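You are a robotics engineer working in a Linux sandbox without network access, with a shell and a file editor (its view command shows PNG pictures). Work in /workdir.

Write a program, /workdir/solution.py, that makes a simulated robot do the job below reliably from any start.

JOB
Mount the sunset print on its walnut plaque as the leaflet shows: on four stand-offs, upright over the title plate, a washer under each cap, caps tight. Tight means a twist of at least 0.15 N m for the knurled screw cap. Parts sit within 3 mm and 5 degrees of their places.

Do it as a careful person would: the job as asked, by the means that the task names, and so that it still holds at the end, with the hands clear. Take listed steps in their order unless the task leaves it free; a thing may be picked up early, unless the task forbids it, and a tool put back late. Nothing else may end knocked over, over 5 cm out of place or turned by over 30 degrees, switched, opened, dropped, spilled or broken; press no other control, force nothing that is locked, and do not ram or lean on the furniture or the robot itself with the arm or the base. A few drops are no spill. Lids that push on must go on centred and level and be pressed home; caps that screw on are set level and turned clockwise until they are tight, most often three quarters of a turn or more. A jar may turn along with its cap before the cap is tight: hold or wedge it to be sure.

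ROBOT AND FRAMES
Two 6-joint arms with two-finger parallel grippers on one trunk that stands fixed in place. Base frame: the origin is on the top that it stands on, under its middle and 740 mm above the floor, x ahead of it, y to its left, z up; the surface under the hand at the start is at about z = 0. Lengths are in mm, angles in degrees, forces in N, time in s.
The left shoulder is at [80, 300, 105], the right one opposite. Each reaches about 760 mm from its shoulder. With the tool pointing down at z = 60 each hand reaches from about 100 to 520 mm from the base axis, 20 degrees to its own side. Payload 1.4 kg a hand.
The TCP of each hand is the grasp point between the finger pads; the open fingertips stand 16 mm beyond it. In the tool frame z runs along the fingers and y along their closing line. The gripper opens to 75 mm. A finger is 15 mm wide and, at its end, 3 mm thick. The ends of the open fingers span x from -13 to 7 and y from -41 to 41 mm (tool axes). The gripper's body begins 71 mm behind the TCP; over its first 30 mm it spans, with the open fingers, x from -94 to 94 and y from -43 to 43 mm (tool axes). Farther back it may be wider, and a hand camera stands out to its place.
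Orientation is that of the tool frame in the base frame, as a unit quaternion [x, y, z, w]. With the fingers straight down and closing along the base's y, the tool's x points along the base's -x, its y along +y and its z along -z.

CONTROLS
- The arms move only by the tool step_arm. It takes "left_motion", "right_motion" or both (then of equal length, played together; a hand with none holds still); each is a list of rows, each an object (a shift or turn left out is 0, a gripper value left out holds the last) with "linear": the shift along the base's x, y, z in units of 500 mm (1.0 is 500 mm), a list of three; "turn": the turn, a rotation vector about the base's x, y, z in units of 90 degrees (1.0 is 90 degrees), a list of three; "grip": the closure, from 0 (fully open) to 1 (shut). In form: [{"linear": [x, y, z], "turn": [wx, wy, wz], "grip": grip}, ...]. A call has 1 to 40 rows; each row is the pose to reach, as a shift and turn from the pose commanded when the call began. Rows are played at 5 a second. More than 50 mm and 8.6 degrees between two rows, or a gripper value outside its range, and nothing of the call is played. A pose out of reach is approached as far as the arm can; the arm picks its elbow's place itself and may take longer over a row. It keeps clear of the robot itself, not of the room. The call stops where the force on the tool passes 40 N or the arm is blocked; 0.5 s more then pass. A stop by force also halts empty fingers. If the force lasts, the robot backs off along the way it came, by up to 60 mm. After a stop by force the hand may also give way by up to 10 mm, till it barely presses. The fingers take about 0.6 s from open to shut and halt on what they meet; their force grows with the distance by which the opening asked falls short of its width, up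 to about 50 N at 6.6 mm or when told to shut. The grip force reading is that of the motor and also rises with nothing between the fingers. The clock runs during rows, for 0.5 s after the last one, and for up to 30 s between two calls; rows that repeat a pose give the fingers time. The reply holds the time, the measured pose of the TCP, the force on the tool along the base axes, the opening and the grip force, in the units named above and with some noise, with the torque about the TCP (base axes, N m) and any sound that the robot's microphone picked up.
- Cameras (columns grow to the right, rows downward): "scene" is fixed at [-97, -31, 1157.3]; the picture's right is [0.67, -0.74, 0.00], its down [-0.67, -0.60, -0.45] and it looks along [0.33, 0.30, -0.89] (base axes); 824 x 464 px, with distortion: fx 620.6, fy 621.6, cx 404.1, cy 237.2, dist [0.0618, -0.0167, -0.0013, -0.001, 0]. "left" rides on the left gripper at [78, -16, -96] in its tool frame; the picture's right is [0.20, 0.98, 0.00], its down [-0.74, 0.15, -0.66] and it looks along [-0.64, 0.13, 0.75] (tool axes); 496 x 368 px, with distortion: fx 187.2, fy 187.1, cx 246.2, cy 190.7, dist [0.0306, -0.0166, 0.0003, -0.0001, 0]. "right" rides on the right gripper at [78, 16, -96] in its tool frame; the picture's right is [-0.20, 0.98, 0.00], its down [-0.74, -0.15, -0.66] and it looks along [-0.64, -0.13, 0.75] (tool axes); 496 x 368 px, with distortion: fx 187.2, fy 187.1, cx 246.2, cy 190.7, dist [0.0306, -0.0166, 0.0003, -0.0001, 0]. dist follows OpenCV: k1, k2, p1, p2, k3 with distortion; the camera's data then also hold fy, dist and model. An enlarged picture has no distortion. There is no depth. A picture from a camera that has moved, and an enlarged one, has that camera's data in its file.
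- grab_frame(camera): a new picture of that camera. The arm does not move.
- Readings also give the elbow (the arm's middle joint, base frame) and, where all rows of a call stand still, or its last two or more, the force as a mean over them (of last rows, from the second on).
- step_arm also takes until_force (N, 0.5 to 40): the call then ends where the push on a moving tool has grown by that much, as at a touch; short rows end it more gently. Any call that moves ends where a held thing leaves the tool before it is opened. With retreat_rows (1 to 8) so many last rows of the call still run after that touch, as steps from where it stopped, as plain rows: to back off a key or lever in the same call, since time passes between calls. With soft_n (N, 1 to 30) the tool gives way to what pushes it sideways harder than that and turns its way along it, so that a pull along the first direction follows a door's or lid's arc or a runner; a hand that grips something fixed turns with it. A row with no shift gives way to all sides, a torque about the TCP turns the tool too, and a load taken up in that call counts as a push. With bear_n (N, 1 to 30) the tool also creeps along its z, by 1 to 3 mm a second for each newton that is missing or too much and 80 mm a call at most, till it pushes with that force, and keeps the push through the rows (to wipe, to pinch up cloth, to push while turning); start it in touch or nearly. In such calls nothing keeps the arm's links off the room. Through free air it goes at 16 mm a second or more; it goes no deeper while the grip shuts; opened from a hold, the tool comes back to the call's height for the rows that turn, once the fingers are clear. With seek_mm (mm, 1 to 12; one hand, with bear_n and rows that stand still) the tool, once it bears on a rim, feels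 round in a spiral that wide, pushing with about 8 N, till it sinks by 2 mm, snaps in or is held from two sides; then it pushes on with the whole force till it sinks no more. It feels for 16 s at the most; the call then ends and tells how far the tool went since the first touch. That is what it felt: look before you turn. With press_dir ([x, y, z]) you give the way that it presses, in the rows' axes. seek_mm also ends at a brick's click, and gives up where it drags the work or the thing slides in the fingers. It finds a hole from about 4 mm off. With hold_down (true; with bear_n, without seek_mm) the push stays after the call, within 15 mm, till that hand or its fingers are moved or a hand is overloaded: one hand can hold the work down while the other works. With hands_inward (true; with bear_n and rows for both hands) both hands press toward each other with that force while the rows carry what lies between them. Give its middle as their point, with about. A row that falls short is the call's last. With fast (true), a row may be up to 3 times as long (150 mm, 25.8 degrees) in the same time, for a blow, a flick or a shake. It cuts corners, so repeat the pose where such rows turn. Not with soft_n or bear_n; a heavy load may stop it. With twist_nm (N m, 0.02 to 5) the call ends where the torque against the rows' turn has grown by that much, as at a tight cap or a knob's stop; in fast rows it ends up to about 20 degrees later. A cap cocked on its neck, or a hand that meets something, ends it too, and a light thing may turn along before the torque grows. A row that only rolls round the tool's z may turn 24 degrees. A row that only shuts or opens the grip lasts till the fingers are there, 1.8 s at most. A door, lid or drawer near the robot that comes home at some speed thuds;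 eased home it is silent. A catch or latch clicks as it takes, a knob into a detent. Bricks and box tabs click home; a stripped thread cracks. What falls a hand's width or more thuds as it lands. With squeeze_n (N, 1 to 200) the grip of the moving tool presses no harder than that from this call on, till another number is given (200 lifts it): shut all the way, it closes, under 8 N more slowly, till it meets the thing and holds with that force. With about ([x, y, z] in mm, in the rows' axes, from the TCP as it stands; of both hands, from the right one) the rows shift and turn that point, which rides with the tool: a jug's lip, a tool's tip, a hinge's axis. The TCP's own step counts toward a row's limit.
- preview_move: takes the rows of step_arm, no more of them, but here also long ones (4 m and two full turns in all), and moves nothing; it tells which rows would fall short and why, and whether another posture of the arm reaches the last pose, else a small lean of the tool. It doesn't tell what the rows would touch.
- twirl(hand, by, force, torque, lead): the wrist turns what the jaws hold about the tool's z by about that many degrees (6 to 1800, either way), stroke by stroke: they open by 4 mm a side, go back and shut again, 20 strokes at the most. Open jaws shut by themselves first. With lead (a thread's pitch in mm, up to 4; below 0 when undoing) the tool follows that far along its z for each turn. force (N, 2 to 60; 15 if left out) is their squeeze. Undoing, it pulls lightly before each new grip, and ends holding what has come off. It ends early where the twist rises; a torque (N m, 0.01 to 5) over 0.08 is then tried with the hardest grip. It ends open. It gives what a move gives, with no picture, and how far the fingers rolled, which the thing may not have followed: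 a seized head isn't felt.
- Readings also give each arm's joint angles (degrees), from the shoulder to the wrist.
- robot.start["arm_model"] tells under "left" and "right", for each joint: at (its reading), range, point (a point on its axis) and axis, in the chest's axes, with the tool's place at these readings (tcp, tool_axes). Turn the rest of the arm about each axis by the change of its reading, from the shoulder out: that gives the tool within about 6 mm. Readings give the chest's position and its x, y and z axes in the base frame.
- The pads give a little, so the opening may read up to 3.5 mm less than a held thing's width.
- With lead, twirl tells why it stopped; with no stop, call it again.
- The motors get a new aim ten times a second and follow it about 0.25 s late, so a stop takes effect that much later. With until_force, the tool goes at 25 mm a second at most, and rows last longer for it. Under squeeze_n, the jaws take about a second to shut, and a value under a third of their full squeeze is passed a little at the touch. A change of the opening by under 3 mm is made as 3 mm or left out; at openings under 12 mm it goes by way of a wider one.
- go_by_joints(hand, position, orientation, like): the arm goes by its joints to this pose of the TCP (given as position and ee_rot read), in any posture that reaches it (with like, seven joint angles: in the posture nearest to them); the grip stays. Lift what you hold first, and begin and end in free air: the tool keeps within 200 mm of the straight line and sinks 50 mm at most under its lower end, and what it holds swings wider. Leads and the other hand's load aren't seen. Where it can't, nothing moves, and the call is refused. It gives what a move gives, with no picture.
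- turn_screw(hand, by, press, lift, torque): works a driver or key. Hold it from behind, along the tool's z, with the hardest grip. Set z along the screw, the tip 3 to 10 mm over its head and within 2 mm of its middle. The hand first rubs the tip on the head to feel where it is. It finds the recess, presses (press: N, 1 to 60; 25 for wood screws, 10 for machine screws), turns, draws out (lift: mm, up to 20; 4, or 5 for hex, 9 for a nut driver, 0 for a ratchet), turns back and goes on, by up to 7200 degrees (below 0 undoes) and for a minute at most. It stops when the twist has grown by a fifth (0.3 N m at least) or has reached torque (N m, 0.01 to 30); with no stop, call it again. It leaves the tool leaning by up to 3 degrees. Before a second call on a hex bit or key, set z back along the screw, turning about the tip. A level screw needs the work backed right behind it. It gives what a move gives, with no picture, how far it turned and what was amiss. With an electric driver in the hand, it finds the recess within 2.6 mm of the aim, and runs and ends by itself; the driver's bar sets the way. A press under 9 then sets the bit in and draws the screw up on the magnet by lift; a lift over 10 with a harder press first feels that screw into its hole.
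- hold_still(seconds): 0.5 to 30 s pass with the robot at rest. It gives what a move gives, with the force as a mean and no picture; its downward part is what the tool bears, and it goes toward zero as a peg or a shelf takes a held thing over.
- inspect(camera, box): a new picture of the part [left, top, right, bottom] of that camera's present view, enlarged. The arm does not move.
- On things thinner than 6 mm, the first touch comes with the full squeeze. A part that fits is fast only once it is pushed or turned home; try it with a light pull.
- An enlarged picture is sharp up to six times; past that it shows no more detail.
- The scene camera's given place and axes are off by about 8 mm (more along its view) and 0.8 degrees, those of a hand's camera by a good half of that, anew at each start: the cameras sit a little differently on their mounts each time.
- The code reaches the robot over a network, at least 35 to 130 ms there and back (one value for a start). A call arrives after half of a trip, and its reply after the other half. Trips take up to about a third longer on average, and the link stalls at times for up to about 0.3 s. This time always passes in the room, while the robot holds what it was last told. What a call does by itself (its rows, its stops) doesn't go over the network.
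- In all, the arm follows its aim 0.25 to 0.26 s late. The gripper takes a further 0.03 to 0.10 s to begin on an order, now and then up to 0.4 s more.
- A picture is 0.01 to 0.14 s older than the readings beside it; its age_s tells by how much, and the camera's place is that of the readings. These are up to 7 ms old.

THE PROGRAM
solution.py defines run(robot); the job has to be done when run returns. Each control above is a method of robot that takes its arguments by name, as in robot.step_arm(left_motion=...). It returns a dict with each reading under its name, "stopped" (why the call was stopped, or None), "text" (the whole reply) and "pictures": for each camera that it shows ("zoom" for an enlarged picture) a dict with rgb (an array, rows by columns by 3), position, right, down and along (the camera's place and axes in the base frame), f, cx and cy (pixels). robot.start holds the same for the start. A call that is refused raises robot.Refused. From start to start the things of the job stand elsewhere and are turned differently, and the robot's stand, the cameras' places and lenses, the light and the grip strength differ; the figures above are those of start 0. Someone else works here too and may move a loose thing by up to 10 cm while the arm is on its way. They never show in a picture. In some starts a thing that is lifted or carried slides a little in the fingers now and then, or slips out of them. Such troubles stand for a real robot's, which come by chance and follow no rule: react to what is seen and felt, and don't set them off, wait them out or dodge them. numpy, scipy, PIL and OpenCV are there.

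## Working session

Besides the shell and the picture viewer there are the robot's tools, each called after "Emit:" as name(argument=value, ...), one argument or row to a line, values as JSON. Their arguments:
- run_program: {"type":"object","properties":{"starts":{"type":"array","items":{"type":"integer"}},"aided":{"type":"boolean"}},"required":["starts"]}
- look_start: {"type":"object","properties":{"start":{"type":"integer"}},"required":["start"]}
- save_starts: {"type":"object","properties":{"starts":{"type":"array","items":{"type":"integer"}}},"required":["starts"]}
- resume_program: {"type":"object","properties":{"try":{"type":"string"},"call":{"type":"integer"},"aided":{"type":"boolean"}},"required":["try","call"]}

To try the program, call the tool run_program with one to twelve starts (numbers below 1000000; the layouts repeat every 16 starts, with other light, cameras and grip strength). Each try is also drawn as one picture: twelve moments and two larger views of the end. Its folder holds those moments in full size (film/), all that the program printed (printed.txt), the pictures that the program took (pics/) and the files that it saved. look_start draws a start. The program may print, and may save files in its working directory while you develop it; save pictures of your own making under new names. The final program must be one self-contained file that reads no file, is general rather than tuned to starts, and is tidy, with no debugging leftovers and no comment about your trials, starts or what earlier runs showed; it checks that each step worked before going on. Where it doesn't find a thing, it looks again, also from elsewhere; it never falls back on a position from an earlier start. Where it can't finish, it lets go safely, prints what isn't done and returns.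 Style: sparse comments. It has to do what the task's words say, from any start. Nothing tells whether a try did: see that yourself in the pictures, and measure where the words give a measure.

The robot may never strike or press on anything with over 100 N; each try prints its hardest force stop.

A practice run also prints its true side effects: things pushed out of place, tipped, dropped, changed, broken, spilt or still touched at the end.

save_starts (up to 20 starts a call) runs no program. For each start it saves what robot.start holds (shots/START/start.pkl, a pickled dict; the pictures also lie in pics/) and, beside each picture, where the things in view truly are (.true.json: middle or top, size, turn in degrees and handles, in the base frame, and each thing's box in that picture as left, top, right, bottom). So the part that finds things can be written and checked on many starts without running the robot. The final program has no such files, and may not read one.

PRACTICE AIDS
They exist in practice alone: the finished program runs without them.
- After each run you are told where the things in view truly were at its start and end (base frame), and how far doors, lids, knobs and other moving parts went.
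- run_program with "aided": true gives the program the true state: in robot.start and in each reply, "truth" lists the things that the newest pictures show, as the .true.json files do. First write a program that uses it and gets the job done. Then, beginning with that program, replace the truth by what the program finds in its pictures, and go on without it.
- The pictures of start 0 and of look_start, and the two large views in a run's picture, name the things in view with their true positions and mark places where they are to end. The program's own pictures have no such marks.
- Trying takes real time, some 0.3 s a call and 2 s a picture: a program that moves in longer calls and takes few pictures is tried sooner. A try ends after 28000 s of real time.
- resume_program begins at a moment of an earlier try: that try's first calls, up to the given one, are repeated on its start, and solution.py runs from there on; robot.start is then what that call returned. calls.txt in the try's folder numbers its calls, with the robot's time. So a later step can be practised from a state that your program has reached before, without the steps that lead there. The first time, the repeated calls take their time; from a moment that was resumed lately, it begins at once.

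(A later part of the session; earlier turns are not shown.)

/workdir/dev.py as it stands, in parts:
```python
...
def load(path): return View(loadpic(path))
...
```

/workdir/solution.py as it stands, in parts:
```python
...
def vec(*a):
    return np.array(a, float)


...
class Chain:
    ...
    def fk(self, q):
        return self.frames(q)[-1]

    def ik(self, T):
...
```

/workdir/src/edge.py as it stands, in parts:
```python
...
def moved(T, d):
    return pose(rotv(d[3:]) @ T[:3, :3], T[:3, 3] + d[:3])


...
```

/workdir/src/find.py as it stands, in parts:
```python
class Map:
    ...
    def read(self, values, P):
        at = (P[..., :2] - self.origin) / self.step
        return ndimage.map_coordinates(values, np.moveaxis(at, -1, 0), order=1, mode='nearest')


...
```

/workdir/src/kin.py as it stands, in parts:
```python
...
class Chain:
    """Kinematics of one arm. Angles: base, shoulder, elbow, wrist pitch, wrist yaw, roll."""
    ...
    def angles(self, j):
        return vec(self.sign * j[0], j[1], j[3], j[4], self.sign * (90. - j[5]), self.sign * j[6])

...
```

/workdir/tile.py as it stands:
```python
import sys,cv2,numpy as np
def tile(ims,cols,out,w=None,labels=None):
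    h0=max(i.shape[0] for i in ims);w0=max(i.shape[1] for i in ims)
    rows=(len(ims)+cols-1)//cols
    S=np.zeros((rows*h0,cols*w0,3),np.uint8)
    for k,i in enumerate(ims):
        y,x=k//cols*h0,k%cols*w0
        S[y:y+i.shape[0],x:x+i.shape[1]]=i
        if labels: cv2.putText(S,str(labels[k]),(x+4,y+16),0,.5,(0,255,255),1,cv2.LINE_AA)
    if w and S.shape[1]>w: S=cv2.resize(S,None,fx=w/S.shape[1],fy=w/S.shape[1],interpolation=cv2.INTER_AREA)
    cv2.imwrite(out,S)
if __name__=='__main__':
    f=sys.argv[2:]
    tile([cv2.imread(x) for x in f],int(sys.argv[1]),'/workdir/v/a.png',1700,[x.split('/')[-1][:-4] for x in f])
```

```bash
cd /workdir; cat > t.py <<'E'
exec(open('dev.py').read())
for d,side in(('runs/019_start0','left'),('runs/019_start13','right')):
  L=pickle.load(open(d+'/log.pkl','rb'))
  i=[i for i,e in enumerate(L) if e['args'].get('squeeze_n')==200][0]
  for e in L[i-8:i+1]:
    if e['name']=='step_arm':
        o=e['out'];m=e['args'][side+'_motion'];print(len(m),(vec(*m[0]['linear'])*500).round(1),(vec(*m[-1]['linear'])*500).round(1),o[side+'_position'],o[side+'_wrist_force'],o[side+'_width'],o['clock'],o['stopped'],[l[:150] for l in o['text'].split('\n') if ':' not in l[:24]])
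E
python3 t.py
```

```text
3 [-0.2 -0.2  0.5] [-0.4  0.5  1.2] [317.6, 733.2, 38.6] [-1.3, -4.3, 1.3] 21.9 62.9 None ["left joints allow a turn about the tool's z of: [180.0, -60.0]"]
4 [ 0.8 -1.2 24.7] [ 1.6 -1.6 30.7] [318.9, 732.3, 49.6] [-0.9, 1.3, -2.6] 21.9 64.4 None ["left joints allow a turn about the tool's z of: [180.0, -60.0]"]
3 [ 0.1  1.4 -0.1] [0.1 1.6 1.4] [319.2, 732.8, 50.8] [-0.8, 0.6, -2.1] 21.9 65.5 None ["left joints allow a turn about the tool's z of: [180.0, -60.0]"]
3 [-0.6 -0.3 -3.3] [-0.7 -0.2 -2. ] [319.3, 733.1, 51.0] [-0.1, 1.0, -1.6] 21.9 66.7 None ["left joints allow a turn about the tool's z of: [170.0, -60.0]"]
3 [-1.6 -6.  -9. ] [-1.7 -6.  -7.5] [319.0, 732.7, 49.8] [0.3, 4.3, -1.4] 21.9 67.9 None ["left joints allow a turn about the tool's z of: [170.0, -60.0]"]
3 [-0.1 -0.3 -0.7] [-0.1 -0.2  0.8] [318.8, 732.1, 49.5] [0.6, 3.6, -1.6] 21.9 69.1 None ["left joints allow a turn about the tool's z of: [180.0, -60.0]"]
7 [0. 0. 0.] [0. 0. 0.] [319.9, 733.1, 57.9] [0.2, 2.6, -0.8] 0.6 71.2 None ["left joints allow a turn about the tool's z of: [180.0, -60.0]"]
3 [-0.2 -0.3  0.1] [0.7 0.1 1.2] [333.8, 254.9, 33.7] [-4.4, -7.2, 2.9] 21.8 69.0 None ["right joints allow a turn about the tool's z of: [30.0, -200.0]"]
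7 [ 8.5 -4.6 28.1] [ 0.3  6.  71.1] [335.8, 261.5, 71.6] [0.1, 0.0, -2.1] 21.8 71.1 None ["right joints allow a turn about the tool's z of: [30.0, -200.0]"]
4 [-0.2 -0.4 -6.1] [-0.6  0.2 -0.1] [335.6, 261.4, 71.3] [0.8, -0.3, -2.7] 21.8 72.5 None ["right joints allow a turn about the tool's z of: [30.0, -200.0]"]
4 [ 1.5  1.1 -1.6] [1.  1.7 4.4] [335.3, 261.8, 72.0] [2.2, 1.0, -1.6] 21.8 73.8 None ["right joints allow a turn about the tool's z of: [30.0, -200.0]"]
4 [ 0.4 -1.1 -7.3] [ 0.2 -0.5 -1.3] [335.4, 262.4, 72.7] [2.0, 1.5, -2.0] 21.8 75.2 None ["right joints allow a turn about the tool's z of: [40.0, -190.0]"]
4 [-2.8 -1.3 -5.1] [-3.  -1.   0.9] [335.1, 262.3, 73.0] [0.3, 0.0, -2.0] 21.8 76.6 None ["right joints allow a turn about the tool's z of: [40.0, -190.0]"]
7 [0. 0. 0.] [0. 0. 0.] [335.7, 265.1, 85.9] [0.2, 0.1, -2.1] 0.4 78.7 None ["right joints allow a turn about the tool's z of: [40.0, -190.0]"]
```

```bash
cd /workdir; cat > aims.py <<'E'
exec(open('dev.py').read())
def aims(d,side,lo,hi):
  L=pickle.load(open(d+'/log.pkl','rb'));st=L[0]['out'];ch=Chain(side,st['arm_model'][side],105.);cmd=ch.fk(ch.angles(st[side+'_joint angles']))
  for i,e in enumerate(L):
    if e['name']=='step_arm' and side+'_motion' in e['args']:
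        w=e['args'][side+'_motion'][-1];cmd=moved(cmd,np.r_[vec(*w['linear'])*500,vec(*w['turn'])*90]);o=e['out'];q=ch.angles(o[side+'_joint angles'])
        if o['stopped']: cmd=ch.fk(q)
        if lo<=i<=hi: print(i,len(e['args'][side+'_motion']),q,'lag',ch.ik(cmd)-q,o[side+'_wrist_force'],o[side+'_ft_torque'],o[side+'_width'],o['stopped'] or '')
if __name__=='__main__': aims(sys.argv[1],sys.argv[2],int(sys.argv[3]),int(sys.argv[4]))
E
grep -n "" runs/019_start13/calls.txt | sed -n '60,84p' | cut -c1-100 | head -5; python3 aims.py runs/019_start13 right 58 84;  python3 aims.py runs/019_start0 left 44 62
```

```text
60:60 80.6 s step_arm
61:61 80.7 s grab_frame
62:62 80.8 s inspect
63:63 81.8 s hold_still
64:64 81.9 s inspect
60 6 [ 53.   44.2  82.3 -12.3  29.6  78.3] lag [ 0.18 -2.58 -1.94  0.72  0.3  -0.53] [0.1, -0.1, -2.6] [0.0, -0.01, 0.01] 0.4 
65 20 [ 24.2  19.  121.7 -12.9  64.   56.5] lag [-0.44 -1.55  0.42  0.6   2.09 -0.61] [3.0, 1.4, -1.9] [-0.08, -0.02, -0.08] 0.4 
68 5 [ 23.8  22.6 123.2 -18.8  65.9  57.3] lag [-0.03  1.17  0.72 -0.6   0.19  0.25] [0.2, -0.9, 2.9] [0.08, 0.04, -0.03] 0.4 
69 3 [ 24.   22.5 123.4 -19.4  65.9  57.3] lag [ 0.65 -1.39  0.4  -0.07 -1.15 -1.36] [5.0, -1.1, -0.1] [0.08, 0.09, 0.07] 0.4 
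70 3 [ 24.1  22.5 123.3 -19.4  65.9  57.3] lag [ 0.55 -1.39 -1.25  1.42 -1.15 -1.36] [0.5, -1.4, -1.2] [0.07, 0.12, 0.08] 0.4 
71 3 [ 24.1  22.5 123.3 -19.4  65.9  57.3] lag [ 0.55 -1.39 -1.25  1.42 -1.15 -1.36] [-0.1, -0.9, -2.2] [0.11, 0.04, 0.04] 0.4 
72 3 [ 24.1  22.5 123.3 -19.3  65.9  57.2] lag [ 0.55 -1.39 -1.25  1.32 -1.15 -1.26] [-0.2, -2.2, -1.8] [0.07, 0.06, 0.08] 0.4 
76 5 [ 24.3  18.6 121.  -11.7  65.   56.6] lag [ 0.35 -1.9  -1.27  0.46 -0.25 -0.66] [-1.5, -0.5, -4.1] [-0.02, 0.01, 0.05] 0.4 
44 7 [ 78.6  46.3  96.  -19.9 -70.2 -56.3] lag [-0.25 -0.71  0.86  0.03  0.66 -0.82] [0.2, 2.6, -0.8] [0.05, -0.13, 0.01] 0.6 
47 6 [ 78.6  41.8  94.4 -11.  -69.8 -56.4] lag [-0.15 -2.34 -0.87 -0.71  0.28 -0.63] [-0.4, -1.6, -2.3] [0.04, -0.01, -0.06] 0.6 
50 12 [ 82.1 -10.3 158.8  -3.7 -74.7 -33.5] lag [ 0.41 -0.9   0.77  0.72 -2.47  0.28] [0.8, 2.0, -3.0] [0.03, 0.1, 0.08] 0.6 
53 7 [ 82.3  -1.5 161.5 -15.  -76.2 -33.4] lag [ 0.15  0.59  0.63  0.02 -0.97 -1.48] [-0.2, 0.5, 1.6] [0.12, 0.0, 0.04] 0.6 
54 3 [ 81.9  -2.4 161.  -12.9 -76.3 -33.4] lag [-0.39 -0.98 -0.69 -0.44 -0.86 -1.48] [0.1, 0.2, -4.2] [0.07, 0.05, -0.01] 0.6 
58 6 [ 81.8 -11.6 157.9  -0.6 -76.2 -33.9] lag [-0.16 -0.93 -0.8  -0.38 -0.96 -0.98] [1.1, -0.6, -3.0] [0.04, 0.0, 0.03] 0.6 
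```

```bash
cd /workdir; python3 aims.py runs/019_start13 right 34 60;  python3 aims.py runs/019_start0 left 26 44
```

```text
34 10 [-11.9 -12.   98.1  80.3  -0.1 -60. ] lag [ 0.31 -1.12  0.9  -0.89  0.65  0.81] [1.9, -0.5, 2.3] [-0.06, 0.05, 0.1] 0.0 
35 22 [ 50.8  40.3  95.9 -21.6  30.7  77.4] lag [ 0.32  1.61 -1.01 -1.62  1.22  1.01] [-2.5, -4.0, 1.1] [-0.06, -0.01, -0.03] 21.8 
38 7 [ 50.9  47.4  96.6 -30.2  31.   77.6] lag [ 0.22  1.59 -1.06 -1.36  0.94  0.78] [-2.4, -4.0, 1.7] [-0.06, -0.04, -0.03] 21.8 
39 3 [ 50.8  47.6  96.5 -30.6  31.2  77.6] lag [ 0.22  1.54 -0.96 -0.96  0.74  0.73] [-3.3, -3.4, 2.8] [-0.11, 0.01, -0.02] 21.8 
40 3 [ 50.9  47.6  96.5 -30.6  31.2  77.6] lag [ 0.08  1.48 -1.08 -0.96  0.69  0.68] [-3.0, -4.0, 1.9] [-0.05, 0.01, -0.01] 21.8 
41 3 [ 50.8  47.6  96.3 -30.6  31.2  77.6] lag [ 0.09  1.43 -0.98 -0.96  0.66  0.63] [-3.4, -5.3, 1.3] [-0.03, -0.02, -0.15] 21.8 
42 2 [ 50.8  47.6  96.3 -30.6  31.3  77.6] lag [ 0.06  1.37 -0.89 -0.96  0.52  0.58] [-3.4, -5.8, 2.0] [-0.04, -0.14, -0.28] 22.2 
45 5 [ 52.4  51.2  89.  -26.8  30.3  78.4] lag [ 0.47  1.75 -1.4   0.4  -1.26  0.67] [-4.4, -6.4, 1.9] [0.03, -0.1, -0.13] 21.8 
46 3 [ 52.4  51.2  89.  -26.9  30.1  78.3] lag [ 0.54  1.74 -1.48 -0.99 -1.06 -0.89] [-3.5, -6.4, 2.5] [-0.06, 0.01, -0.16] 21.8 
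47 3 [ 52.5  51.4  88.8 -26.9  29.9  78.1] lag [ 0.48  1.54 -1.28 -0.99 -0.86 -0.76] [-4.6, -8.0, 1.7] [0.03, 0.04, -0.28] 21.8 
48 3 [ 52.5  51.5  88.7 -26.9  29.8  78. ] lag [ 0.49  1.56 -1.18 -0.99 -0.76 -0.53] [-2.2, -3.9, 2.0] [-0.01, 0.08, 0.04] 21.8 
49 3 [ 52.5  51.5  88.7 -26.9  29.8  78.1] lag [ 0.41  1.55 -1.18 -0.99 -0.76  0.97] [-4.4, -7.2, 2.9] [-0.03, -0.14, -0.29] 21.8 
52 7 [ 52.9  48.   84.8 -19.   29.4  78.3] lag [ 0.41 -2.32 -0.96  0.87 -0.77  0.94] [0.1, 0.0, -2.1] [0.04, -0.08, 0.04] 21.8 
53 4 [ 52.9  47.9  84.7 -18.7  29.3  78.4] lag [ 0.47 -2.22 -0.84  0.6  -0.67  0.95] [0.8, -0.3, -2.7] [0.03, -0.04, 0.06] 21.8 
54 4 [ 52.9  47.9  84.8 -18.8  29.2  78.7] lag [ 0.51 -2.22 -0.88 -0.83 -0.65  0.66] [2.2, 1.0, -1.6] [-0.04, 0.0, 0.05] 21.8 
55 4 [ 53.   47.8  84.8 -18.8  28.9  78.3] lag [ 0.39 -2.12 -0.88 -0.82 -0.35 -0.71] [2.0, 1.5, -2.0] [0.02, 0.06, 0.02] 21.8 
56 4 [ 53.   47.8  84.7 -18.8  29.1  78. ] lag [ 0.27 -2.12 -0.75 -0.82  0.87 -0.31] [0.3, 0.0, -2.0] [-0.01, 0.02, -0.03] 21.8 
57 7 [ 53.   47.2  84.3 -20.   29.5  78.3] lag [ 0.27 -1.52 -0.35  0.38  0.47 -0.61] [0.2, 0.1, -2.1] [0.04, 0.04, -0.06] 0.4 
60 6 [ 53.   44.2  82.3 -12.3  29.6  78.3] lag [ 0.18 -2.58 -1.94  0.72  0.3  -0.53] [0.1, -0.1, -2.6] [0.0, -0.01, 0.01] 0.4 
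26 7 [ 82.3  47.9  96.7 -13.6 -72.7 -49.6] lag [ 0.25  1.3   0.78 -1.57 -1.04 -0.8 ] [-0.7, -2.0, 1.3] [0.01, 0.07, 0.03] 21.9 
27 4 [ 81.9  47.8  96.6 -14.3 -72.7 -49.3] lag [-0.3  -1.12 -0.98 -0.87 -1.04  0.79] [-0.2, -2.4, -1.5] [-0.09, 0.04, 0.06] 21.9 
28 3 [ 82.3  47.8  96.3 -14.2 -72.7 -48.9] lag [ 0.31 -1.16 -0.68 -1.03 -1.04  0.43] [0.5, -0.3, -0.6] [-0.1, 0.03, 0.03] 21.9 
29 3 [ 82.   47.8  96.7 -14.5 -72.7 -49.1] lag [-0.4  -1.17  0.78 -0.87 -1.04 -1.06] [-0.5, 2.2, -1.1] [-0.03, -0.01, 0.07] 21.9 
30 3 [ 82.   47.8  96.4 -13.2 -72.7 -49.1] lag [-0.25 -1.19 -0.78 -0.41 -1.04 -1.21] [-0.1, -0.9, -1.3] [0.05, 0.03, 0.06] 21.9 
33 5 [ 78.9  49.1  96.1 -21.1 -70.8 -55.8] lag [-0.53  1.28 -0.97 -1.12  1.08 -0.99] [-1.4, -5.0, 2.0] [0.0, -0.01, -0.07] 21.9 
34 3 [ 78.9  49.1  96.1 -21.2 -70.6 -55.9] lag [-0.56  1.16 -1.09 -1.08  0.88 -0.99] [-1.4, -2.9, 1.9] [-0.02, -0.02, -0.06] 21.9 
35 3 [ 78.8  49.1  96.  -21.2 -70.6 -55.9] lag [-0.43  1.06 -1.09 -1.08  0.88 -0.99] [-1.0, -3.4, 0.9] [-0.01, 0.0, -0.02] 21.9 
36 3 [ 78.8  49.1  95.7 -21.2 -70.6 -55.9] lag [-0.38  0.92 -0.81 -1.08  0.88 -0.99] [-1.3, -4.3, 1.3] [0.02, -0.03, -0.03] 21.9 
39 4 [ 78.7  47.4  95.7 -18.8 -70.3 -56.1] lag [-0.51 -1.81 -0.73  0.3   0.73 -1.01] [-0.9, 1.3, -2.6] [0.1, -0.04, -0.04] 21.9 
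40 3 [ 78.7  47.4  95.7 -19.2 -70.3 -56.6] lag [-0.48 -1.81 -0.6  -0.9   0.73 -0.63] [-0.8, 0.6, -2.1] [0.01, -0.02, -0.04] 21.9 
41 3 [ 78.6  47.4  95.7 -19.4 -70.3 -56.4] lag [-0.34 -1.81 -0.45 -0.76  0.74  0.95] [-0.1, 1.0, -1.6] [-0.11, -0.01, -0.03] 21.9 
42 3 [ 78.7  47.4  95.8 -19.4 -70.3 -55.5] lag [-0.38 -1.81  1.01 -0.61  0.74  0.05] [0.3, 4.3, -1.4] [-0.05, -0.03, 0.02] 21.9 
43 3 [ 78.7  47.3  96.  -19.4 -70.3 -56. ] lag [-0.35 -1.71  0.86 -0.47  0.76 -1.12] [0.6, 3.6, -1.6] [0.01, -0.01, -0.04] 21.9 
44 7 [ 78.6  46.3  96.  -19.9 -70.2 -56.3] lag [-0.25 -0.71  0.86  0.03  0.66 -0.82] [0.2, 2.6, -0.8] [0.05, -0.13, 0.01] 0.6 
```

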